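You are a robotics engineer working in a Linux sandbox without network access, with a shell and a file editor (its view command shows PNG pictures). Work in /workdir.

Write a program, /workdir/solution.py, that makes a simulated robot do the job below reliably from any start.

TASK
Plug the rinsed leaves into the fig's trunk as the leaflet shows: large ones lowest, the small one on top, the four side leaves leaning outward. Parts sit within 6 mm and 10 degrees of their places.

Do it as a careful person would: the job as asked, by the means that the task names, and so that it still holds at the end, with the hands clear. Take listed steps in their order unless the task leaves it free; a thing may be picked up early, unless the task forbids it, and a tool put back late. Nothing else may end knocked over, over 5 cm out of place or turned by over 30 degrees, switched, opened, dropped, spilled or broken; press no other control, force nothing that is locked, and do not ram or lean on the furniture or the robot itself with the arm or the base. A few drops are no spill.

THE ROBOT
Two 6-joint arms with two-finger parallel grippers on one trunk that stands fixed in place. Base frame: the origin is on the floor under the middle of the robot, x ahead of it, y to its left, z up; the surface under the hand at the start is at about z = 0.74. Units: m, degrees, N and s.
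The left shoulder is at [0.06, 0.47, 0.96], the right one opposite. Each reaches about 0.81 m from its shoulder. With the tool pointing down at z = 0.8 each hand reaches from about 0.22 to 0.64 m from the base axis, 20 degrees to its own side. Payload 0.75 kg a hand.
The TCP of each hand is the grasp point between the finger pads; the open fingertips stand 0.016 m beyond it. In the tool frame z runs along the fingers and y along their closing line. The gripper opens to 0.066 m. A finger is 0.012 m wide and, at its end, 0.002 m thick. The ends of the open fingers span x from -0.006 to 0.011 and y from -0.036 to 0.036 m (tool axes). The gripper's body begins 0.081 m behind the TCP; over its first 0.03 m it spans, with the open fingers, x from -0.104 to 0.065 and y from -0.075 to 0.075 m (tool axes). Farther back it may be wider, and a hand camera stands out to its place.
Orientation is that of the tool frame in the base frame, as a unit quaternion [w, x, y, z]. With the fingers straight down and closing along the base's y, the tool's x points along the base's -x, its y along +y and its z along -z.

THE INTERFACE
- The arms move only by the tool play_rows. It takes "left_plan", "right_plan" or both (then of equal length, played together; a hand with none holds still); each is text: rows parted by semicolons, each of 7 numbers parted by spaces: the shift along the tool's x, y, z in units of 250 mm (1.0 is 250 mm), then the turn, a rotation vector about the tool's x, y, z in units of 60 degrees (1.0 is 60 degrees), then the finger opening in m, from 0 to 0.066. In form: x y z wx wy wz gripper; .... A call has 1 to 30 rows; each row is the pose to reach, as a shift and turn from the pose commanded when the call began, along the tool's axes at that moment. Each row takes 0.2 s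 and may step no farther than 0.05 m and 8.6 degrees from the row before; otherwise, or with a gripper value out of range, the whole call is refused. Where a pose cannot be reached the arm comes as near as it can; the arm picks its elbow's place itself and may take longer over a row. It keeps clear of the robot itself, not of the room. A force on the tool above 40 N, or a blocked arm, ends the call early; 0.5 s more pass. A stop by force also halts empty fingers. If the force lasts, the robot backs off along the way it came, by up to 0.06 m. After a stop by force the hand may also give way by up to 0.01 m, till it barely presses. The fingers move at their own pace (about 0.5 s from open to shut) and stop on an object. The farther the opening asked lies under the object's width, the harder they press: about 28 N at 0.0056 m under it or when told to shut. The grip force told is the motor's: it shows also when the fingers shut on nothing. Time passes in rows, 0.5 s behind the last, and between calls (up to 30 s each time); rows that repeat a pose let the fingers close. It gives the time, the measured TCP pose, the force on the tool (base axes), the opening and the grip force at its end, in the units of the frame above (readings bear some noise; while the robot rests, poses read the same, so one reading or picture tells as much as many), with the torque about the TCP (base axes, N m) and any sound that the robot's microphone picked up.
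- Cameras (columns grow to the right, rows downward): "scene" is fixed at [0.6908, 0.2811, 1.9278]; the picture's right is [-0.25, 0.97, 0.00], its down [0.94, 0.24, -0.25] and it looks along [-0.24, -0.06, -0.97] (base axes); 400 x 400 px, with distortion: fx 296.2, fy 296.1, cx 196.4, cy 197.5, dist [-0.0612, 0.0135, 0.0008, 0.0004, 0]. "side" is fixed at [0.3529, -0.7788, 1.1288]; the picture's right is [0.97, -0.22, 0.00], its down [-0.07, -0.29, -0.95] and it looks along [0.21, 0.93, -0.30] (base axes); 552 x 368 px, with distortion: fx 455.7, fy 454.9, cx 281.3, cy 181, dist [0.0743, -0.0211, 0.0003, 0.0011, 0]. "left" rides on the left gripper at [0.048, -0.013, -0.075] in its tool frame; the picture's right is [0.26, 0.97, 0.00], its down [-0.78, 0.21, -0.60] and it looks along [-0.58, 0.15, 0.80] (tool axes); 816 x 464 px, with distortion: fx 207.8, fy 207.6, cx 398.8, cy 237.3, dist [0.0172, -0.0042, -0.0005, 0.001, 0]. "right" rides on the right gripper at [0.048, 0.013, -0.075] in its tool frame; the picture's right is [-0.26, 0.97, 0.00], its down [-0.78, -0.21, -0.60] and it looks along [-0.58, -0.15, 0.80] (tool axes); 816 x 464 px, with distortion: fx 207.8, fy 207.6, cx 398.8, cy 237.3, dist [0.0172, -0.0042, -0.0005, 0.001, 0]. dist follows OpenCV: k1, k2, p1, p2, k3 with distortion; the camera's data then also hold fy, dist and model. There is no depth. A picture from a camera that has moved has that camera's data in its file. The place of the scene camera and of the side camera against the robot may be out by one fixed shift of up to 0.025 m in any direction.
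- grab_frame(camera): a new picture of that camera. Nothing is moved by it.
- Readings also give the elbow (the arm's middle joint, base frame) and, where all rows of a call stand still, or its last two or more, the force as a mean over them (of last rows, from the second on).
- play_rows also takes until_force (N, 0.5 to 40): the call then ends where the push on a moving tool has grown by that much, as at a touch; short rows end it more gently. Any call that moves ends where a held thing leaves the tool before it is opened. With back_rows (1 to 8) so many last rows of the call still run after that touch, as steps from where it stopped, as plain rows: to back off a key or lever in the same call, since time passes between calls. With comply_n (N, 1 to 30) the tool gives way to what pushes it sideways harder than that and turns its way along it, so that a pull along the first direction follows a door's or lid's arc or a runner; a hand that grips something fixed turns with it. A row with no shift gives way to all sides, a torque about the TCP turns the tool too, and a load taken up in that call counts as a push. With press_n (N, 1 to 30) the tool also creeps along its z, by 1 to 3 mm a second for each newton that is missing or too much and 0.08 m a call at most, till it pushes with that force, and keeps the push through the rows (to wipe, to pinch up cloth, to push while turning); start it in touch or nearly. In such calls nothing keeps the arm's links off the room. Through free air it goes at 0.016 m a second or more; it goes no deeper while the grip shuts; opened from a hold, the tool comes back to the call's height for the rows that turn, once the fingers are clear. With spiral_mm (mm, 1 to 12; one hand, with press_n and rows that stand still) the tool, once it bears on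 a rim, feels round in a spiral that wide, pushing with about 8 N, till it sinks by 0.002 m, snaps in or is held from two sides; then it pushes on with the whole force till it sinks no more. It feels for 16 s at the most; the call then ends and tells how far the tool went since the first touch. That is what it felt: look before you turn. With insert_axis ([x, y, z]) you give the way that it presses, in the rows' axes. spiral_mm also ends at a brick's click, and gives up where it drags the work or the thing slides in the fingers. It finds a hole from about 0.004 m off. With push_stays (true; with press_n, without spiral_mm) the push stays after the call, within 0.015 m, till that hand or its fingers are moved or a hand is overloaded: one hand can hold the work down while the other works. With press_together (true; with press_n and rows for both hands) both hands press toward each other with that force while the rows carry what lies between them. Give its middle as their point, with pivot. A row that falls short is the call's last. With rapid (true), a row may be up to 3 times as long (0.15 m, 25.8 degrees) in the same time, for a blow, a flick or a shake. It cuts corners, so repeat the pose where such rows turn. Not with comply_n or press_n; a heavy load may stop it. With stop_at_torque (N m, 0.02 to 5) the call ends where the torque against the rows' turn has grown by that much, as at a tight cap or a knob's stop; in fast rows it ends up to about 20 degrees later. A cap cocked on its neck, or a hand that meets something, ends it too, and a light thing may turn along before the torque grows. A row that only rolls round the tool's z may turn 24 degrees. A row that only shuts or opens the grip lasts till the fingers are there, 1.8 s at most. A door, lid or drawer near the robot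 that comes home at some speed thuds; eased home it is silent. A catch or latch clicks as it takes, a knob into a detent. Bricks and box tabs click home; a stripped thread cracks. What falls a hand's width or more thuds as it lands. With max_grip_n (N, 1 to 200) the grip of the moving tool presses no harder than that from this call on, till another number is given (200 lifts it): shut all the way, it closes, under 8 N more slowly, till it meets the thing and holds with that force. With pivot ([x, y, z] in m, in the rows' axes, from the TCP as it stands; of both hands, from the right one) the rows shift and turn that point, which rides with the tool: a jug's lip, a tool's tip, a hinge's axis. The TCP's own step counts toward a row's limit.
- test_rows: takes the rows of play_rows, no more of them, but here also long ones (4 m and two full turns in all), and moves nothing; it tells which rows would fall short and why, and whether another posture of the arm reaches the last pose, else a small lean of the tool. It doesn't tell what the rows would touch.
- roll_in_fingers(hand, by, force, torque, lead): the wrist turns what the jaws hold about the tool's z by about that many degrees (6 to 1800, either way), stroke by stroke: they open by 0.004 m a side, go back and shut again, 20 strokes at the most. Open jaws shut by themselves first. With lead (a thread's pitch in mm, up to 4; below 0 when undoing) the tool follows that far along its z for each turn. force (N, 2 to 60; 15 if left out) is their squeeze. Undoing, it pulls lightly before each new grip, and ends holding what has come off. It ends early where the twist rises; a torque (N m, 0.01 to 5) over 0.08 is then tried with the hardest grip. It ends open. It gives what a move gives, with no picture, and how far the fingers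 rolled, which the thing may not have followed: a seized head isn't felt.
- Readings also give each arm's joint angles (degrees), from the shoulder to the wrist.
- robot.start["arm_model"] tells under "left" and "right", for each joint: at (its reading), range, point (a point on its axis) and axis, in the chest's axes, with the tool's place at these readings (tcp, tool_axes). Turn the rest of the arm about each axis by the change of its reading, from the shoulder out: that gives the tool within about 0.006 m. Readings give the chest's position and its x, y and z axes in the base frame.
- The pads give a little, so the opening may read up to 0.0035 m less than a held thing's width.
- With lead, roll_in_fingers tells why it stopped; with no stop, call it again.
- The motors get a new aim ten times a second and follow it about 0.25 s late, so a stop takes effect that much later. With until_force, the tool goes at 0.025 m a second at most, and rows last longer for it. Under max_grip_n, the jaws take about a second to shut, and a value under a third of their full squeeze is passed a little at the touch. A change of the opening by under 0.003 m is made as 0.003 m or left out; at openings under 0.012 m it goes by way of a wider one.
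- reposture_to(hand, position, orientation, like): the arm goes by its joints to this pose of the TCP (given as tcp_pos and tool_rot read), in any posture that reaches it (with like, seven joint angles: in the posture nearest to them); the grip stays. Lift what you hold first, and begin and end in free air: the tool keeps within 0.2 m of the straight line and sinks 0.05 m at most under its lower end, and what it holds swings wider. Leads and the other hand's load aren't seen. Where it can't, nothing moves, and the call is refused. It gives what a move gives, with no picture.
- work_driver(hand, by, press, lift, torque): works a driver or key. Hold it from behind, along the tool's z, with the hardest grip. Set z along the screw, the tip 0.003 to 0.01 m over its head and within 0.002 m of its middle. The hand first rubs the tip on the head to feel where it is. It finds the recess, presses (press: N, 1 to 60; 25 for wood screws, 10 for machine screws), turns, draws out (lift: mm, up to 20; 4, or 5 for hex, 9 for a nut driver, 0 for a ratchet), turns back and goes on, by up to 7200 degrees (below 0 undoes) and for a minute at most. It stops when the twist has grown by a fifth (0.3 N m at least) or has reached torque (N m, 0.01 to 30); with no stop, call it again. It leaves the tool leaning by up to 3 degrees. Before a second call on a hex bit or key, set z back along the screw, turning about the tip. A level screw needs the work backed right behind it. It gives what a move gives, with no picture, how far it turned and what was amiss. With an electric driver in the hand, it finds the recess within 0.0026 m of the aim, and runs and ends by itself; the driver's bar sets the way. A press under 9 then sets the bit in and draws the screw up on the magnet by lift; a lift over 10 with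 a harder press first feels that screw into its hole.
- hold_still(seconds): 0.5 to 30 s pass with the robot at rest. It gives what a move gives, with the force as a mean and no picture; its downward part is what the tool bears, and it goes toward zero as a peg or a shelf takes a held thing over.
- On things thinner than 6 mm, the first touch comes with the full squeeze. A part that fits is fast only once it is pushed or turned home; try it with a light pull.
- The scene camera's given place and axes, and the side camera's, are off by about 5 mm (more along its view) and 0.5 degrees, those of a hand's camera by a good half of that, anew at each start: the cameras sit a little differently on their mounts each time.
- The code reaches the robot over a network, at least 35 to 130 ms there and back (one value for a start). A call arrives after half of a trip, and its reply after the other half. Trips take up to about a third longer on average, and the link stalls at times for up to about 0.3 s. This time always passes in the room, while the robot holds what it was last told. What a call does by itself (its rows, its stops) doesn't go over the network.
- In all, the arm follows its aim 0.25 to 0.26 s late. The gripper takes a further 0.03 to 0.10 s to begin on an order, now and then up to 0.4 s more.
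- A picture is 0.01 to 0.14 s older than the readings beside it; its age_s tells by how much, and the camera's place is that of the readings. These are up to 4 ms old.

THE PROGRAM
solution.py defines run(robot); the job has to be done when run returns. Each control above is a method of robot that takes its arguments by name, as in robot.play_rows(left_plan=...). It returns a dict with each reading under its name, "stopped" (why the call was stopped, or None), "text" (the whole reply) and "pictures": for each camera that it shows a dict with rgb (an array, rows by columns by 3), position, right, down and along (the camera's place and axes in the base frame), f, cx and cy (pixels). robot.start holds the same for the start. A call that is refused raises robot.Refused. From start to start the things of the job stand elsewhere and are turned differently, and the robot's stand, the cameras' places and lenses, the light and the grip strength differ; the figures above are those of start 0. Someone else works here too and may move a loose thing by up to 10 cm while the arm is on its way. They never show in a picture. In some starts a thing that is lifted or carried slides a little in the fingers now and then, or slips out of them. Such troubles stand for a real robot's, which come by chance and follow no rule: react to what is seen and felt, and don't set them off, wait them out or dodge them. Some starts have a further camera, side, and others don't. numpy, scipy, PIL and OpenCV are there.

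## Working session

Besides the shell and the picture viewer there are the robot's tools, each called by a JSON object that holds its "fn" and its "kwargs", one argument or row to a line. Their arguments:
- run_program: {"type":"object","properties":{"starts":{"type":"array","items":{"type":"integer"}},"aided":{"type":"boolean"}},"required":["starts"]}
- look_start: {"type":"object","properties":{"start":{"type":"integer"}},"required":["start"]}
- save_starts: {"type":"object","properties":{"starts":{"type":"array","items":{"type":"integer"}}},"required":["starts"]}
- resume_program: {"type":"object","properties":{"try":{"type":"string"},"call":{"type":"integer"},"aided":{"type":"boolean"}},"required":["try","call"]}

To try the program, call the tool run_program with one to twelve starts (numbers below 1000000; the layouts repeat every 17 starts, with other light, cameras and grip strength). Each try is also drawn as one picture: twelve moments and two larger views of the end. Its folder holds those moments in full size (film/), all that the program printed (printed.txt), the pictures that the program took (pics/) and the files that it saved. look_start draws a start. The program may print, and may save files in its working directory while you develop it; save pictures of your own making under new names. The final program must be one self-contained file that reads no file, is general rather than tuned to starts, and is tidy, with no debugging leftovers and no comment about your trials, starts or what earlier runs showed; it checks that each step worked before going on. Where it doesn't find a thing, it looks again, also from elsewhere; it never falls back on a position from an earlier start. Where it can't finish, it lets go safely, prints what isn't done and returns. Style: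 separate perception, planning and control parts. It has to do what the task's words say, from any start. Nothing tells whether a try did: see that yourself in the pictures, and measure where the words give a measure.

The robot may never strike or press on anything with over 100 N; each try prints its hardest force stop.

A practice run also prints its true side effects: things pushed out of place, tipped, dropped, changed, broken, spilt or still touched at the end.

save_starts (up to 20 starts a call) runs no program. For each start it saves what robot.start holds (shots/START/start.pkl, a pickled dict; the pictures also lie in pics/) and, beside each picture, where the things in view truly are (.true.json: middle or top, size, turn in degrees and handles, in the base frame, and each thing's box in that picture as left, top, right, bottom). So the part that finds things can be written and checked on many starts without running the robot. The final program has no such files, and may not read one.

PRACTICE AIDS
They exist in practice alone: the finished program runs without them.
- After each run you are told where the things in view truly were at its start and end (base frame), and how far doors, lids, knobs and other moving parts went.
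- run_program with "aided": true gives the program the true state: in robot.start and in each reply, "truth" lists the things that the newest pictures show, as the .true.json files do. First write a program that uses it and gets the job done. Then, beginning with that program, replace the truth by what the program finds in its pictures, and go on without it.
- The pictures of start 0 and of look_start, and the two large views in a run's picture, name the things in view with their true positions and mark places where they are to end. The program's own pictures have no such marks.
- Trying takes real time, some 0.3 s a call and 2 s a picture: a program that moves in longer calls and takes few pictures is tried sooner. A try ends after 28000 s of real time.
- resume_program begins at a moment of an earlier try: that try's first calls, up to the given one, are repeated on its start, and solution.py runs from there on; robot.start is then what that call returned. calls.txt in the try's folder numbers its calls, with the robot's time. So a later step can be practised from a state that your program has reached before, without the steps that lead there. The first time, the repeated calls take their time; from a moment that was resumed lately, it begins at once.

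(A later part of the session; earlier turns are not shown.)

```bash
cd /workdir; ls; wc -l src/*.py dev/tail.py solution.py; cat build.sh; ls runs | tail -5
```

```text
__pycache__
build.sh
dev
pics
runs
sheet.py
shots
solution.py
src
start0
tmp
   168 src/a_geom.py
   165 src/b_models.py
   186 src/c_vision.py
   245 src/d_world.py
   323 src/e_plan.py
   129 src/f_arm.py
   436 src/g_work.py
    74 dev/tail.py
  1726 solution.py
  3452 total
#!/bin/bash
cd /workdir; if [ "$1" = final ]; then cat src/*.py > solution.py; else cat src/*.py dev/tail.py "$@" > solution.py; fi; python3 -m py_compile solution.py
022_start8
023_start0
023_start3
023_start6
023_start7
```

```bash
cd /workdir; cat src/g_work.py
```

```text
# ==================================================================== control: the job

class Worker:
    """Does the job step by step, and checks each step with the cameras and the fingers."""

    MOST_STEPS = 20

    def __init__(self, robot):
        self.robot, self.world = robot, World()
        self.arms, self.mounts, self.home = {}, {}, None
        for name, camera in self.world.cameras.items():
            T = Picture(robot.start["pictures"][name]).pose
            if name in HANDS:
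                self.arms[name] = Arm(robot, name, self.world, self.arms)
                self.mounts[name] = inv(tool_pose(robot.start, name)) @ T
                self.world.place(camera, self.world.hands[name], self.mounts[name], spread(3, 0.4))
            else:
                self.world.place(camera, None, T, spread(15, 0.6))

    # ---------------------------------------------------------------- looking

    def picture(self, name):
        picture = Picture(self.robot.grab_frame(camera=name)["pictures"][name])
        if name in HANDS:
            self.arms[name].sharpen(picture.pose @ inv(self.mounts[name]), 0.2 * DEG)
            for body in (self.world.hands[name], *self.world.riders(self.world.hands[name])):
                self.world.loosen(body, spread(0.2, 0.15))
        return picture

    def look(self, name, *bodies, least=0.4):
        """Corrects the estimates of the bodies by a new picture. Returns those that it showed."""
        picture = self.picture(name)
        return [body for body in bodies if self.world.fit(name, picture, body, least)]

    def watch(self, names, *bodies, least=0.4):
        """Looks at the bodies with these cameras; each must show in one of them."""
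        hands, seen = self.world.hands, []
        for name in names:
            others = [hands[other] for other in names if other != name and self.world.pot not in bodies]
            seen += self.look(name, *bodies, *others, least=least)
        for body in bodies:
            if body not in seen:
                raise Trouble(f"the {body.name} is not where it was expected")

    def view(self, name, points, nearest, **wishes):
        """Brings an empty hand to where its camera sees these points. Returns whether there is such a place."""
        if self.world.riders(self.world.hands[name]) or (T := plan_view(self.world, name, points, nearest, **wishes)) is None:
            return False
        path = Room(self.world, name, WIDE).route(self.arms[name].q, self.arms[name].posture(T))
        if path:
            self.arms[name].follow(path, 30 * MM, WIDE)
        return bool(path)

    def set_up(self):
        """Finds out from its own fingers how each camera sits, and brings the hands out of the way."""
        for name, arm in self.arms.items():
            for opening in (WIDE, NARROW):
                arm.grip(opening)
                self.look(name, arm.hand, least=0.5)
        waiting = list(HANDS)
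        for shift in np.array([[0, 0, 0], [0, 0, 0], [0, 0, 50], [40, 0, 0], [40, 0, 80]]) * MM:
            for name in list(waiting):
                with contextlib.suppress(Trouble):
                    self.arms[name].reposture(pose(shift) @ rest_pose(name))
                    waiting.remove(name)
        if waiting:
            raise Trouble(f"the {waiting[0]} arm cannot take up its working posture")

    def survey(self):
        """Checks that the pot and the blocks are where they were, and seeks them where they are not."""
        world, picture = self.world, self.picture("scene")
        bodies = [world.pot] + [block for block in world.blocks if block not in world.lost or world.riders(block)]
        if missing := [body for body in bodies if body in world.lost or world.fit("scene", picture, body, 0.55) is False]:
            if any([self.rest(name) for name in HANDS]):
                picture = self.picture("scene")
        for body in missing:
            if body not in world.lost and world.fit("scene", picture, body, 0.55):
                continue
            if not world.seek("scene", picture, body, [0.5, 0], [0.27, 0.5]) and (body is world.pot or world.riders(body)):
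                self.search(body, [])
        if self.home is None:
            self.home, world.limit = world.pot.pose, max(body.pose[0, 3] for body in bodies) + 0.13
            middle = np.mean([block.pose[1, 3] for block in world.blocks])
            for leaf in world.leaves:
                leaf.hand = "left" if leaf.parent.pose[1, 3] > middle else "right"

    def search(self, body, spots):
        """Seeks a lost thing with the hand cameras: first at these spots, then all over the table."""
        world = self.world
        nearest = 0.19 if body in world.leaves else 0.36
        for x, y, *_ in spots[:3] + list(itertools.product((0.45, 0.28, 0.6), (0, 0.2, -0.2, 0.38, -0.38))):
            spot = np.array([x, y, TABLE + 15 * MM])
            for name in HANDS if y > 0 else HANDS[::-1]:
                if self.view(name, corners(spot, [30 * MM, 30 * MM, 0]), nearest, pitches=(45, 85)):
                    picture = self.picture(name)
                    centres, reach = (world.strays(name, picture)[:2], 0.04) if body in world.leaves else ([spot], 0.13)
                    if any(world.seek(name, picture, body, centre, [reach, reach]) for centre in centres):
                        return
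                    self.rest(name)
                    break
        raise Trouble(f"the {body.name} is nowhere to be seen")

    # ---------------------------------------------------------------- moving

    def travel(self, name, T, opening=None):
        """Moves a hand through free air; the other hand makes way if it has to."""
        arm, other = self.arms[name], other_hand(name)
        goal = arm.posture(T)
        for last_try in (False, True):
            room = Room(self.world, name, opening)
            path = room.route(arm.q, goal) if room.clearance(goal) > (MM if last_try else 12 * MM) else None
            if path:
                return arm.follow(path, 30 * MM, opening)
            if not last_try and not self.world.riders(self.world.hands[other]):
                self.rest(other)
        raise Trouble(f"there is no free way for the {name} arm")

    def rest(self, name):
        """Brings a hand out of the way. Returns whether it had to move."""
        arm = self.arms[name]
        if np.less(gap(arm.hand.pose, rest_pose(name)), (40 * MM, 15 * DEG)).all():
            return False
        path = Room(self.world, name).route(arm.q, arm.posture(rest_pose(name)))
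        if not path:
            raise Trouble(f"there is no free way back for the {name} arm")
        arm.follow(path, 30 * MM)
        return True

    def take(self, name, body, G, opening, cameras, landmark):
        """Brings the fingers round a body at the grip G, guided by pictures of a landmark, and shuts them."""
        arm = self.arms[name]
        self.travel(name, backed(body.pose @ G, STANDOFF), opening)
        for way in (35 * MM, 16 * MM, 0):
            self.watch(cameras, landmark, least=0.5 if way > 20 * MM else 0.4)
            arm.glide(backed(body.pose @ G, way))
            arm.settle(backed(body.pose @ G, way), PAD, spread(2, 2.5))
        for _ in range(3):
            self.watch(cameras, landmark, least=0.3)
            if not arm.settle(body.pose @ G, PAD, spread(1.3, 1.8)):
                break
        arm.grip(0)
        if not arm.holds():
            self.let_go(name, opening, STANDOFF)
            if body in self.world.leaves and not self.world.holder(body) and not self.look(name, body, least=0.5):
                self.world.lose(body)
            raise Trouble(f"the {name} hand missed the {body.name}")
        self.world.place(body, arm.hand, inv(arm.hand.pose) @ body.pose, spread(1.5, 3))

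    def let_go(self, name, opening, way):
        arm = self.arms[name]
        T = arm.hand.pose
        arm.grip(opening)
        arm.glide(backed(T, way / 2), 6 * MM)
        arm.glide(backed(T, way))

    def withdraw(self, name):
        """Gets a hand out of wherever a failed step has left it."""
        world, arm = self.world, self.arms[name]
        for leaf in world.riders(arm.hand):
            if not arm.holds():
                world.lose(leaf)
        if not world.riders(arm.hand) and arm.asked < NARROW:
            arm.grip(NARROW)
        room, T = Room(world, name), arm.hand.pose
        if room.least([T]) < 15 * MM:
            ways = [[backed(T, way * MM) for way in (8, 20, 35, 60)], [raised(T, way * MM) for way in (8, 20, 30, 45)],
                    [raised(T, 20 * MM), *(backed(raised(T, 30 * MM), way * MM) for way in (0, 20, 60))]]
            ways = [way for way in ways if arm.hand.ease(way) > 0]
            for goal in max(ways, key=lambda way: sum(min(room.least([T]), 10 * MM) for T in way), default=[])[1::2]:
                arm.glide(goal, 6 * MM, free=False)
        self.rest(name)
        arm.reposture(rest_pose(name))

    def recover(self):
        for name in sorted(HANDS, key=lambda name: len(self.world.riders(self.world.hands[name]))) * 2:
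            with contextlib.suppress(Trouble):
                self.withdraw(name)

    # ---------------------------------------------------------------- the steps of the job

    def shift_pot(self, leaves):
        """Lifts the pot a little by its top socket, and sets it down where the arms reach the leaves' sockets."""
        world, pot = self.world, self.world.pot
        if (present := workability(world, leaves, pot.pose)) > 0.45:
            return
        merit, goal = plan_workplace(world, leaves, self.home)
        if merit <= max(present, 0):
            return
        _, (name, G) = plan_pot_grip(world, goal)
        arm = self.arms[name]
        self.take(name, pot, G, AJAR + 10 * MM, [name], pot)
        start, goal = arm.hand.pose, goal @ inv(pot.local)
        try:
            for rise in np.arange(16, 44, 4) * MM:
                arm.glide(raised(start, rise), free=False)
                if arm.hand.pose[2, 3] > start[2, 3] + 2 * MM:
                    break
            arm.glide(raised(goal, rise), 8 * MM, free=False)
            arm.glide(raised(arm.hand.pose, start[2, 3] - arm.hand.pose[2, 3] - 2 * MM), 4 * MM, free=False)
        finally:
            world.stand(pot, pot.pose, 6, 4)
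            self.let_go(name, AJAR + 10 * MM, STANDOFF)
        self.watch([name], pot, least=0.5)

    def draw(self, leaf, seats):
        """Draws a leaf out of its block, if it can with a grip that serves for plugging it in."""
        world, name, arm, block, hole = self.world, leaf.hand, self.arms[leaf.hand], leaf.parent, leaf.local
        wanted = [option for option in plugging_grips(leaf.size)
                  if plan_plugging(world, leaf, seats, world.pot.pose, [option])[0] > 0.7]
        merit, option = plan_drawing(world, leaf, wanted, world.pot.pose)
        if merit <= 0:
            return self.pick_up(leaf)
        self.take(name, leaf, option[1], NARROW + 4 * MM, [name], block)
        start = arm.hand.pose
        arm.glide(raised(start, PEG + 15 * MM), 5 * MM)
        if not self.look(name, leaf, block, least=0.5) and arm.holds():
            arm.glide(start, 4 * MM, free=False)
            world.place(leaf, block, hole, spread(0, 0))
            world.stand(block, block.pose, 8, 8)
            self.let_go(name, NARROW + 4 * MM, STANDOFF)
            raise Trouble(f"the {leaf.name} did not come out of its hole")

    def pick_up(self, leaf):
        """Picks a leaf up from wherever it lies."""
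        world = self.world
        if leaf in world.lost:
            self.search(leaf, world.strays("scene", self.picture("scene")))
        merit, option = plan_picking(world, leaf)
        if merit <= 0:
            if not leaf.parent:
                world.lose(leaf)
            raise Trouble(f"the {leaf.name} lies out of reach")
        name, G = option
        try:
            self.take(name, leaf, G, NARROW + 4 * MM, [name], leaf)
        finally:
            if not leaf.parent:
                world.lose(leaf)
        self.arms[name].glide(raised(self.arms[name].hand.pose, 50 * MM), 6 * MM)
        world.loosen(leaf, spread(2, 8))
        self.watch([name], leaf)

    def hand_over(self, leaf, grips):
        """Passes a leaf to the other hand, which takes it with one of these grips."""
        giver = self.world.holder(leaf)
        merit, option = plan_meeting(self.world, leaf, giver, grips)
        if merit <= 0:
            raise Trouble(f"there is no room to pass the {leaf.name} from hand to hand")
        self.travel(giver, option[0] @ inv(leaf.local))
        self.take(other_hand(giver), leaf, option[1], NARROW + 2 * MM, HANDS, leaf)
        self.let_go(giver, NARROW + 4 * MM, STANDOFF)
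        self.watch(HANDS, leaf)

    def regrip(self, leaf, seats):
        """Passes a leaf to and fro until the hand that is to plug it in has a grip that serves. Returns the seat."""
        world, pot = self.world, self.world.pot
        for _ in range(5):
            if world.holder(leaf) != leaf.hand:
                wanted = [(merit, G) for merit, G in plugging_grips(leaf.size) if sharing(leaf, [G])]
                merit, option = plan_plugging(world, leaf, seats, pot.pose, wanted, []) if wanted else (0, None)
                self.hand_over(leaf, [option[2]] if merit > 0 else sharing(leaf, [G for _, G in DRAWING_GRIPS]))
                continue
            merit, option = plan_plugging(world, leaf, seats, pot.pose, [(1, inv(leaf.local))], [])
            if merit > 0.2 and finger_room(leaf.size, inv(leaf.local)) > 1.2 * MM:
                return option[1]
            self.hand_over(leaf, sharing(leaf, PEG_GRIPS))
        raise Trouble(f"no grip on the {leaf.name} serves for plugging it in")

    def line_up(self, leaf, seat):
        """Carries a leaf over its socket and has the other hand watch. Returns the cameras that see the socket."""
        world, pot, name, helper = self.world, self.world.pot, leaf.hand, other_hand(leaf.hand)
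        self.travel(name, plugging_poses(pot.pose @ seat @ inv(leaf.local))[0])
        for way, rise in ((25 * MM, 12 * MM), (0, 8 * MM)):
            self.watch([name], pot, least=0.5)
            self.look(name, leaf)
            self.arms[name].glide(backed(raised(pot.pose @ seat @ inv(leaf.local), PEG + rise), way))
        mouth = apply(pot.pose @ seat, corners([0, 0, 4 * MM], [3 * MM, 3 * MM, 10 * MM]))
        across = unit(mouth.mean(0) - world.cameras[name].pose[:3, 3])
        return [name, helper] if self.view(helper, mouth, 0.12, across=across) else [name]

    def enter(self, leaf, seat, cameras):
        """Dips the peg into the socket's mouth; after a miss it aims off by a share of the miss."""
        world, pot, arm = self.world, self.world.pot, self.arms[leaf.hand]

        def tip():
            return apply(inv(pot.pose @ seat) @ leaf.pose, -UP * PEG)

        bias = np.zeros(3)
        for _ in range(10):
            for _ in range(3):
                self.watch(cameras, pot, leaf)
                point, aim = apply(leaf.local, -UP * PEG), pot.pose @ seat @ pose(bias + UP * PEG) @ inv(leaf.local)
                poised = arm.dipped(arm.posture(aim), point, -np.clip(tip()[2], 3 * MM, 4.5 * MM))
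                if not arm.settle(arm.hand.links(poised)[0], point, spread([0.75, 0.75, 2.5], 3)):
                    break
            arm.follow([arm.dipped(arm.q, point, tip()[2] + 7 * MM)], 3 * MM, free=False)
            world.loosen(pot, spread([1, 1, 0.1], 0.4))
            world.loosen(leaf, spread(0.4, 1.5))
            self.watch(cameras, pot, leaf)
            if tip()[2] < -1.5 * MM and length(tip()[:2]) < 2.5 * MM:
                return
            bias = np.clip(0.7 * bias - 0.5 * tip(), -1.5 * MM, 1.5 * MM) * [1, 1, 0]
            arm.follow([arm.dipped(arm.q, point, tip()[2] - 5 * MM)], 5 * MM, free=False)
        raise Trouble(f"the peg of the {leaf.name} does not find its socket")

    def push_home(self, leaf, seat, cameras):
        """Pushes a peg that has entered its socket all the way down, lets go, and looks how the leaf sits."""
        world, pot, arm = self.world, self.world.pot, self.arms[leaf.hand]
        goal = pot.pose @ seat @ inv(leaf.local)
        for push in (3, 8, 14, 22):
            arm.glide(raised(goal, -push * MM), 3 * MM, free=False)
            if arm.hand.pose[2, 3] < goal[2, 3] + 1.2 * MM:
                break
        arm.glide(arm.hand.pose)
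        world.place(leaf, pot, seat, spread([0.4, 0.4, 3], 3))
        world.stand(pot, pot.pose, 2, 2)
        self.let_go(leaf.hand, NARROW, STANDOFF)
        if not [name for name in cameras if leaf in self.look(name, pot, leaf, least=0.5)]:
            self.inspect([leaf])

    def inspect(self, leaves):
        """Looks at leaves on the trunk from up to three places each; one that shows from none of them has fallen."""
        world, pot = self.world, self.world.pot
        for leaf in leaves:
            points = apply(leaf.pose, leaf.shape.cloud[::40])
            for name in (leaf.hand, other_hand(leaf.hand), leaf.hand):
                if self.view(name, points, 0.18) and leaf in self.look(name, pot, leaf, least=0.5):
                    break
            else:
                if not self.look("scene", leaf, least=0.5):
                    world.lose(leaf)

    def plant(self, leaf):
        """Does what is still needed to get a leaf into its socket."""
        world, pot = self.world, self.world.pot
        if leaf.parent is pot:
            seat = world.seat_of(leaf)
            merit, option = plan_plugging(world, leaf, [seat], pot.pose, away=[])
            if merit <= 0:
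                raise Trouble(f"the {leaf.name} sits badly and is out of reach")
            self.take(leaf.hand, leaf, option[2], NARROW, [leaf.hand], pot)
            return self.push_home(leaf, seat, [leaf.hand])
        waiting = [other for other in world.leaves if other.parent is not pot]
        self.shift_pot(waiting)
        group = [other for other in waiting if other.size == leaf.size]
        seats = free_seats(world, leaf.size) if len(group) == 1 else plan_seats(world, group, pot.pose)[1][:1]
        if leaf.parent in world.blocks:
            self.draw(leaf, seats)
        elif not leaf.parent:
            self.pick_up(leaf)
        seat = self.regrip(leaf, seats)
        cameras = self.line_up(leaf, seat)
        self.enter(leaf, seat, cameras)
        self.push_home(leaf, seat, cameras)

    def put_pot_back(self):
        """Pushes the pot toward its first place, cradled between the tips of the open fingers."""
        world, pot = self.world, self.world.pot
        way = (self.home[:3, 3] - pot.pose[:3, 3]) * [1, 1, 0]
        way -= unit(way) * 20 * MM
        merit, option = plan_push(world, way) if pot_way_is_free(world, pot.pose, pose(way) @ pot.pose) else (0, None)
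        if merit <= 0:
            raise Trouble("there is no room to push the pot back")
        name, held = option[0], inv(pot.pose) @ option[1]
        arm = self.arms[name]
        self.travel(name, backed(pot.pose @ held, STANDOFF), WIDE)
        for distance in (30 * MM, 8 * MM):
            self.watch([name], pot, least=0.5)
            arm.glide(backed(pot.pose @ held, distance))
        start = arm.hand.pose
        try:
            arm.glide(pose(way) @ pot.pose @ held, 5 * MM, free=False)
        finally:
            world.stand(pot, pose(arm.hand.pose[:3, 3] - start[:3, 3] - unit(way) * 8 * MM) @ pot.pose, 6, 8)
        arm.glide(backed(arm.hand.pose, STANDOFF))
        self.watch([name], pot, least=0.5)

    def undone(self):
        return [leaf for leaf in self.world.leaves if not self.world.is_seated(leaf)]

    def pot_is_back(self):
        return self.home is None or length((self.world.pot.pose - self.home)[:2, 3]) < 40 * MM

    def advance(self):
        """Does the next step of the job. Returns whether nothing was left to do."""
        self.survey()
        if leaves := self.undone():
            self.plant(next(filter(self.world.holder, leaves), leaves[0]))
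        elif not self.pot_is_back():
            self.put_pot_back()
        else:
            for name in HANDS:
                self.rest(name)
            seen = self.look("scene", *self.world.leaves, least=0.5)
            self.inspect([leaf for leaf in self.world.leaves if leaf not in seen])
            return not self.undone()
        return False

    def leave(self):
        """Lays down whatever is still in a hand, and brings the hands clear."""
        world = self.world
        for leaf in filter(world.holder, world.leaves):
            name = world.holder(leaf)
            with contextlib.suppress(Trouble):
                merit, T = plan_laying(world, leaf)
                if merit > 0:
                    self.travel(name, raised(T, STANDOFF))
                    self.arms[name].glide(T)
            world.place(leaf, None, leaf.pose, spread(10, 20))
            with contextlib.suppress(Trouble):
                self.arms[name].grip(AJAR)
        self.recover()

    def work(self):
        self.set_up()
        for _ in range(self.MOST_STEPS):
            try:
                if self.advance():
                    break
            except Trouble as trouble:
                print(f"Trying again: {trouble}.")
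                self.recover()
        self.leave()


def run(robot):
    worker = Worker(robot)
    try:
        worker.work()
    except Trouble as trouble:
        print(f"Giving up: {trouble}.")
    for leaf in worker.undone():
        print(f"Not done: the {leaf.name} is not plugged in.")
    if not worker.pot_is_back():
        print("Not done: the pot is not back at its place.")
```

```bash
cd /workdir; cat src/a_geom.py src/b_models.py
```

```text
"""Plugs five artificial leaves into the sockets of a potted fig trunk.

The hand cameras track models of the pot, the drying blocks, the leaves and the fingers. The pot is
slid to where both arms reach all its sockets. Each leaf is drawn out of its block, re-gripped with
the help of the other hand where the plant leaves no room for the first grip, and plugged in. At the
end the pot is pushed back to its place.
"""
import contextlib
import dataclasses
import functools
import itertools

import cv2
import numpy as np
from scipy.spatial import ConvexHull
from scipy.spatial.transform import Rotation

MM = 1e-3
DEG = np.pi / 180
AHEAD, LEFT, UP = np.eye(3)
TABLE = 0.74
PLATE = 0.16, 0.82  # how far ahead and how high the plate under the robot reaches
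MAST = 0.075  # how far the hands keep from the robot's upright axis
HANDS = ("left", "right")
RANDOM = np.random.default_rng(0)


class Trouble(Exception):
    """A step did not work out; the message tells what was seen or felt."""


# ==================================================================== geometry

def unit(v):
    v = np.asarray(v, float)
    return v / np.maximum(np.linalg.norm(v, axis=-1, keepdims=True), 1e-12)


def length(v):
    return np.linalg.norm(v, axis=-1)


def wrap(angle):
    return (angle + np.pi) % (2 * np.pi) - np.pi


def rot(vector):
    return cv2.Rodrigues(np.asarray(vector, float))[0]


def pose(position=(0, 0, 0), matrix=np.eye(3)):
    """A rigid transform as a 4 x 4 matrix."""
    T = np.eye(4)
    T[:3, :3], T[:3, 3] = matrix, position
    return T


def upright(position, yaw):
    return pose(position, rot(UP * yaw))


def inv(T):
    return pose(-T[:3, :3].T @ T[:3, 3], T[:3, :3].T)


def apply(T, points):
    return np.asarray(points) @ T[:3, :3].T + T[:3, 3]


def nudge(step):
    """The transform of a step of six numbers: a shift and a rotation vector."""
    return pose(step[:3], rot(step[3:]))


def step_of(T):
    return np.r_[T[:3, 3], Rotation.from_matrix(T[:3, :3]).as_rotvec()]


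def gap(A, B):
    """The distance and the angle between two poses."""
    cosine = (np.sum(A[:3, :3] * B[:3, :3]) - 1) / 2
    return length(A[:3, 3] - B[:3, 3]), np.arccos(np.clip(cosine, -1, 1))


def between(A, B, share):
    return A @ nudge(step_of(inv(A) @ B) * share)


def adjoint(T):
    """Maps a small step in the frame T to the same step in the outer frame."""
    R = T[:3, :3]
    return np.block([[R, np.cross(T[:3, 3], R.T).T], [np.zeros((3, 3)), R]])


def heading(T):
    return np.arctan2(T[1, 0], T[0, 0])


def bearing(v):
    return np.arctan2(v[1], v[0])


def pointing(azimuth, pitch, roll=0.0):
    """The axes of a tool that points along the azimuth, pitched down; unrolled, its camera hangs below."""
    return rot(UP * azimuth) @ rot(LEFT * (np.pi / 2 + pitch)) @ rot(UP * roll)


def corners(centre, half):
    return np.array(list(itertools.product((-1, 1), repeat=3))) * half + centre


def ring(radius, height, count=16, centre=(0, 0)):
    a = np.arange(count) * 2 * np.pi / count
    return np.c_[centre[0] + radius * np.cos(a), centre[1] + radius * np.sin(a), np.full(count, height)]


class Chain:
    """The kinematics of one arm: waist, shoulder, elbow, forearm roll, wrist bend, wrist roll."""

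    UPPER, FOREARM, HAND = np.array([0.0596, 0, 0.3]), 0.3, 0.1997
    LOW = np.array([-100, -60, 2, -175, -105, -175]) * DEG
    HIGH = np.array([100, 70, 165, 175, 0, 175]) * DEG

    def __init__(self, name):
        self.sign = -1 if name == "left" else 1
        self.shoulder = np.array([0.06, -0.47 * self.sign, 0.96])

    def links(self, q):
        """The tool's pose, with the direction of each joint's axis and a point on it."""
        waist = rot(UP * self.sign * q[0])
        elbow = self.shoulder + waist @ rot(LEFT * q[1]) @ self.UPPER
        fore = waist @ rot(LEFT * (q[1] + q[2] - np.pi / 2)) @ rot(AHEAD * self.sign * q[3])
        wrist = elbow + fore[:, 0] * self.FOREARM
        hand = fore @ rot(LEFT * q[4]) @ rot(AHEAD * self.sign * q[5])
        axes = [UP * self.sign, waist[:, 1], waist[:, 1], fore[:, 0] * self.sign, fore[:, 1], hand[:, 0] * self.sign]
        points = [self.shoulder, self.shoulder, elbow, wrist, wrist, wrist]
        return pose(wrist + hand[:, 0] * self.HAND, hand[:, ::-1] * [-1, 1, 1]), np.array(axes), np.array(points)

    def tool(self, q):
        return self.links(q)[0]

    def jacobian(self, q):
        """The step of the tool, in its own axes, for a turn of each joint."""
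        T, axes, points = self.links(q)
        return np.vstack([(np.cross(axes, T[:3, 3] - points) @ T[:3, :3]).T, (axes @ T[:3, :3]).T])

    def joints(self, T):
        """The posture, wrist bent back, that puts the tool at T; None if it is too far away."""
        wrist = T[:3, 3] - T[:3, 2] * self.HAND - self.shoulder
        upper, kink = length(self.UPPER), np.arctan2(self.UPPER[0], self.UPPER[2])
        cosine = (wrist @ wrist - upper ** 2 - self.FOREARM ** 2) / (2 * upper * self.FOREARM)
        if abs(cosine) >= 1:
            return None
        bend = np.arccos(cosine)
        lift = np.arctan2(np.hypot(*wrist[:2]), wrist[2]) - np.arctan2(self.FOREARM * np.sin(bend),
                                                                      upper + self.FOREARM * cosine)
        fore = rot(UP * bearing(wrist)) @ rot(LEFT * (lift + bend - np.pi / 2))
        M = fore.T @ (T[:3, 2::-1] * [1, 1, -1])
        return np.array([self.sign * bearing(wrist), lift - kink, bend + kink, self.sign * np.arctan2(-M[1, 0], M[2, 0]),
                         -np.arccos(np.clip(M[0, 0], -1, 1)), self.sign * np.arctan2(-M[0, 1], -M[0, 2])])

    def leeway(self, q):
        """How far a posture stays from the joints' stops, a stretched elbow and a straight wrist."""
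        if q is None:
            return -np.pi
        return min(np.min(q - self.LOW), np.min(self.HIGH - q), -q[4] - 12 * DEG, (q[2] - 24 * DEG) / 2)



# ==================================================================== models of the things

UNSEEN, SHOOT, BLADE, BLACK, CLAY, WOOD, BARK = range(7)  # the looks of a part; UNSEEN ones are not tracked


@dataclasses.dataclass
class Shape:
    """A union of convex parts."""

    planes: np.ndarray  # the faces of all parts, part by part
    counts: np.ndarray  # the number of faces of each part
    tones: np.ndarray  # the look of each part
    edges: np.ndarray  # samples along the edges: the point, the stretch it stands for, the normals of both faces
    owners: np.ndarray  # the part of each sample
    cloud: np.ndarray  # points spread over the surface

    @staticmethod
    def convex(points, tone, grain):
        hull = ConvexHull(points)
        edges = []
        for face, neighbours in enumerate(hull.neighbors):
            for corner, other in enumerate(neighbours):
                normals = hull.equations[[face, other], :3]
                if face < other and normals[0] @ normals[1] < 0.9999:
                    a, b = points[np.delete(hull.simplices[face], corner)]
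                    count = int(length(b - a) / (grain / 2)) + 1
                    edges += [[a + (b - a) * (k + 0.5) / count, (b - a) / count, *normals] for k in range(count)]
        edges = np.array(edges)
        shares = RANDOM.dirichlet(np.ones(3), int(8 * hull.area / grain ** 2) + 8)
        cloud = np.vstack([edges[:, 0], *(shares @ points[simplex] for simplex in hull.simplices)])
        cloud = cloud[np.unique(np.round(cloud / grain), axis=0, return_index=True)[1]]
        bounds = np.r_[np.c_[np.eye(3), -points.max(0)], np.c_[-np.eye(3), points.min(0)]]
        planes = np.unique(np.r_[hull.equations, bounds].round(6) + 0.0, axis=0)
        return Shape(planes, np.array([len(planes)]), np.array([tone]), edges, np.zeros(len(edges), int), cloud)

    @staticmethod
    def union(shapes):
        firsts = np.cumsum([0] + [len(s.counts) for s in shapes])
        shapes = [dataclasses.replace(s, owners=s.owners + first) for s, first in zip(shapes, firsts)]
        return Shape(*(np.concatenate([getattr(s, f.name) for s in shapes]) for f in dataclasses.fields(Shape)))

    def moved(self, T):
        edges = (self.edges.reshape(-1, 3) @ T[:3, :3].T).reshape(-1, 4, 3)
        edges[:, 0] += T[:3, 3]
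        return dataclasses.replace(self, planes=self.planes @ inv(T), edges=edges, cloud=apply(T, self.cloud))

    def firsts(self):
        return np.cumsum(self.counts) - self.counts

    def bounds(self):
        return self.cloud.min(0), self.cloud.max(0)

    def distance(self, points, most=40 * MM):
        """How near the nearest of the points comes; rather too little than too much."""
        points = points[np.all((points > self.bounds[0] - most) & (points < self.bounds[1] + most), 1)]
        heights = points @ self.planes[:, :3].T + self.planes[:, 3]
        return np.maximum.reduceat(heights, self.firsts, 1).min(initial=most)

    def hits(self, eye, points):
        """For the ray from the eye through each point and for each part: how far out it enters, or infinity."""
        slopes = unit(points - eye) @ self.planes[:, :3].T + 1e-12
        spans = -(self.planes[:, :3] @ eye + self.planes[:, 3]) / slopes
        enter = np.maximum.reduceat(np.where(slopes < 0, spans, -np.inf), self.firsts, 1)
        leave = np.minimum.reduceat(np.where(slopes > 0, spans, np.inf), self.firsts, 1)
        return np.where((enter < leave) & (enter > 0), enter, np.inf)


def box(centre, half, tone=UNSEEN, grain=8):
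    """A cuboid, from millimetres."""
    return Shape.convex(corners(centre, half) * MM, tone, grain * MM)


def solid(points, tone=UNSEEN, grain=3):
    """The hull of several sets of points, from millimetres."""
    return Shape.convex(np.vstack(points) * MM, tone, grain * MM)


PEG, STEM = 18 * MM, 27 * MM  # their lengths below and above a leaf's origin; a leaf leans along its x
BLADES = {"large": (1.5, 135, 37, 54, 40.5),  # start of the midrib, its length, first slant, bend; half width
          "medium": (1.0, 103.5, 25, 45, 32),
          "small": (0.3, 76, 8, 30, 24)}


@functools.cache
def leaf_shape(size):
    start, span, slant, bend, half_width = BLADES[size]
    along = np.array([0, 0.04, 0.1, 0.2, 0.3, 0.4, 0.5, 0.6, 0.7, 0.8, 0.88, 0.95, 1])
    width = np.array([0.05, 0.25, 0.43, 0.64, 0.705, 0.77, 0.93, 1, 0.955, 0.82, 0.635, 0.39, 0.04]) * half_width
    angle = (slant + bend * along) * DEG
    normal = np.c_[-np.cos(angle), 0 * angle, np.sin(angle)]
    midrib = [start, 0, STEM / MM] + (normal - normal[0]) * span / (bend * DEG)
    parts = [box([0, 0, -9], [2.75, 2.75, 9], SHOOT, 3), solid([ring(4.22, 0), ring(4.17, 15), ring(3.05, 27)], SHOOT)]
    for side in (LEFT, -LEFT):
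        margin = midrib + width[:, None] * (side + 0.2 * normal)
        for k in range(len(along) - 1):
            quad = np.r_[midrib[k:k + 2], margin[k:k + 2]]
            parts.append(solid([quad + 0.4 * normal[k], quad - 0.4 * normal[k]], BLADE, 6))
    return Shape.union(parts)


LYING = {"large": [(0.57, 0, -0.82), (-0.53, 0.57, 0.63)],  # up, in a fallen leaf's frame: on its back, and arched
         "medium": [(0.78, 0, -0.63), (-0.69, 0.57, 0.45)],
         "small": [(0.97, 0, -0.24), (-0.84, 0.5, 0.21)]}


def lying_poses(size):
    """The poses in which a leaf comes to rest about the origin of a table."""
    poses = []
    for up in unit(sorted({(x, side * y, z) for x, y, z in LYING[size] for side in (1, -1)})):
        ahead = unit(np.cross(LEFT, up))
        axes = np.array([ahead, np.cross(up, ahead), up])
        points = leaf_shape(size).cloud @ axes.T
        poses.append(pose(-np.r_[points[:, :2].mean(0), points[:, 2].min()], axes))
    return poses


SEATS = {"large": [upright([0, side * 28 * MM, 118 * MM], side * 90 * DEG) for side in (1, -1)],
         "medium": [upright([side * 28 * MM, 0, 146 * MM], (1 - side) * 90 * DEG) for side in (1, -1)],
         "small": [upright([0, 0, 178 * MM], turn * DEG) for turn in (0, 180)]}
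POT_RADIUS = 52 * MM


@functools.cache
def pot_shape():
    parts = [solid([ring(44, 0, 36), ring(POT_RADIUS / MM, 80, 36)], CLAY, 8), solid([ring(7.9, 78), ring(6, 155)], BARK)]
    for seat in SEATS["large"] + SEATS["medium"] + SEATS["small"][:1]:
        parts.append(box([0, 0, -11.5], [5.95, 5.95, 11.5], SHOOT, 3).moved(seat))
    for seat in SEATS["large"] + SEATS["medium"]:
        parts.append(solid([corners([0, 0, -25], [4, 4, 2]), corners([-6, 0, -30], 4), corners([-22, 0, -37], 4)]).moved(seat))
    return Shape.union(parts)


BLOCK_TOP = 22 * MM
BLOCKS = {"long block": (125, {"large": -105, "small": 0, "medium": 105}),  # half length; the leaves' holes
          "short block": (72.5, {"large": 52.5, "medium": -52.5})}


def block_shape(half_length):
    return box([0, 0, 11], [28, half_length, 11], WOOD)


@functools.cache
def hand_parts():
    """The finger on the side of +y, with its pad at y = 0, the other finger, and the gripper's body."""
    stations = np.array([(16, 9.2, -0.6, 0, 1.8), (-30, 18.2, -17.9, 4.7, 22.4), (-37, 19.6, -20.4, 5.4, 24.9),
                         (-44, 27, -23, 6.1, 25.7), (-52, 28, -25.7, 6.9, 26.7), (-57, 24, -24, 7.3, 27.3),
                         (-70, 20, -22, 7, 28)])
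    sections = np.array([[(x, y, s[0]) for x in s[1:3] for y in s[3:]] for s in stations])
    fingers = [Shape.union([solid(sections[k:k + 2] * [1, side, 1], BLACK if k < 4 else UNSEEN, 4 if k < 1 else 7)
                            for k in range(len(sections) - 1)]) for side in (1, -1)]
    housing = [(x, y, z) for x, z in ((-38, -103), (-38, -131), (-97, -95), (-107, -116), (-68, -135)) for y in (-24, 24)]
    body = [box([0, 0, -84], [20, 75, 14], grain=12), box([46, 0, -84], [20, 27, 15], grain=12),
            box([-5, 0, -110], [34, 21, 24], grain=12), solid([housing], grain=12),
            solid([ring(34, -130, 8), ring(34, -225, 8)], grain=14)]
    return *fingers, Shape.union(body)


@functools.lru_cache(32)
def hand_shape(opening):
    one, other, body = hand_parts()
    return Shape.union([one.moved(pose(LEFT * opening / 2)), other.moved(pose(-LEFT * opening / 2)), body])
```

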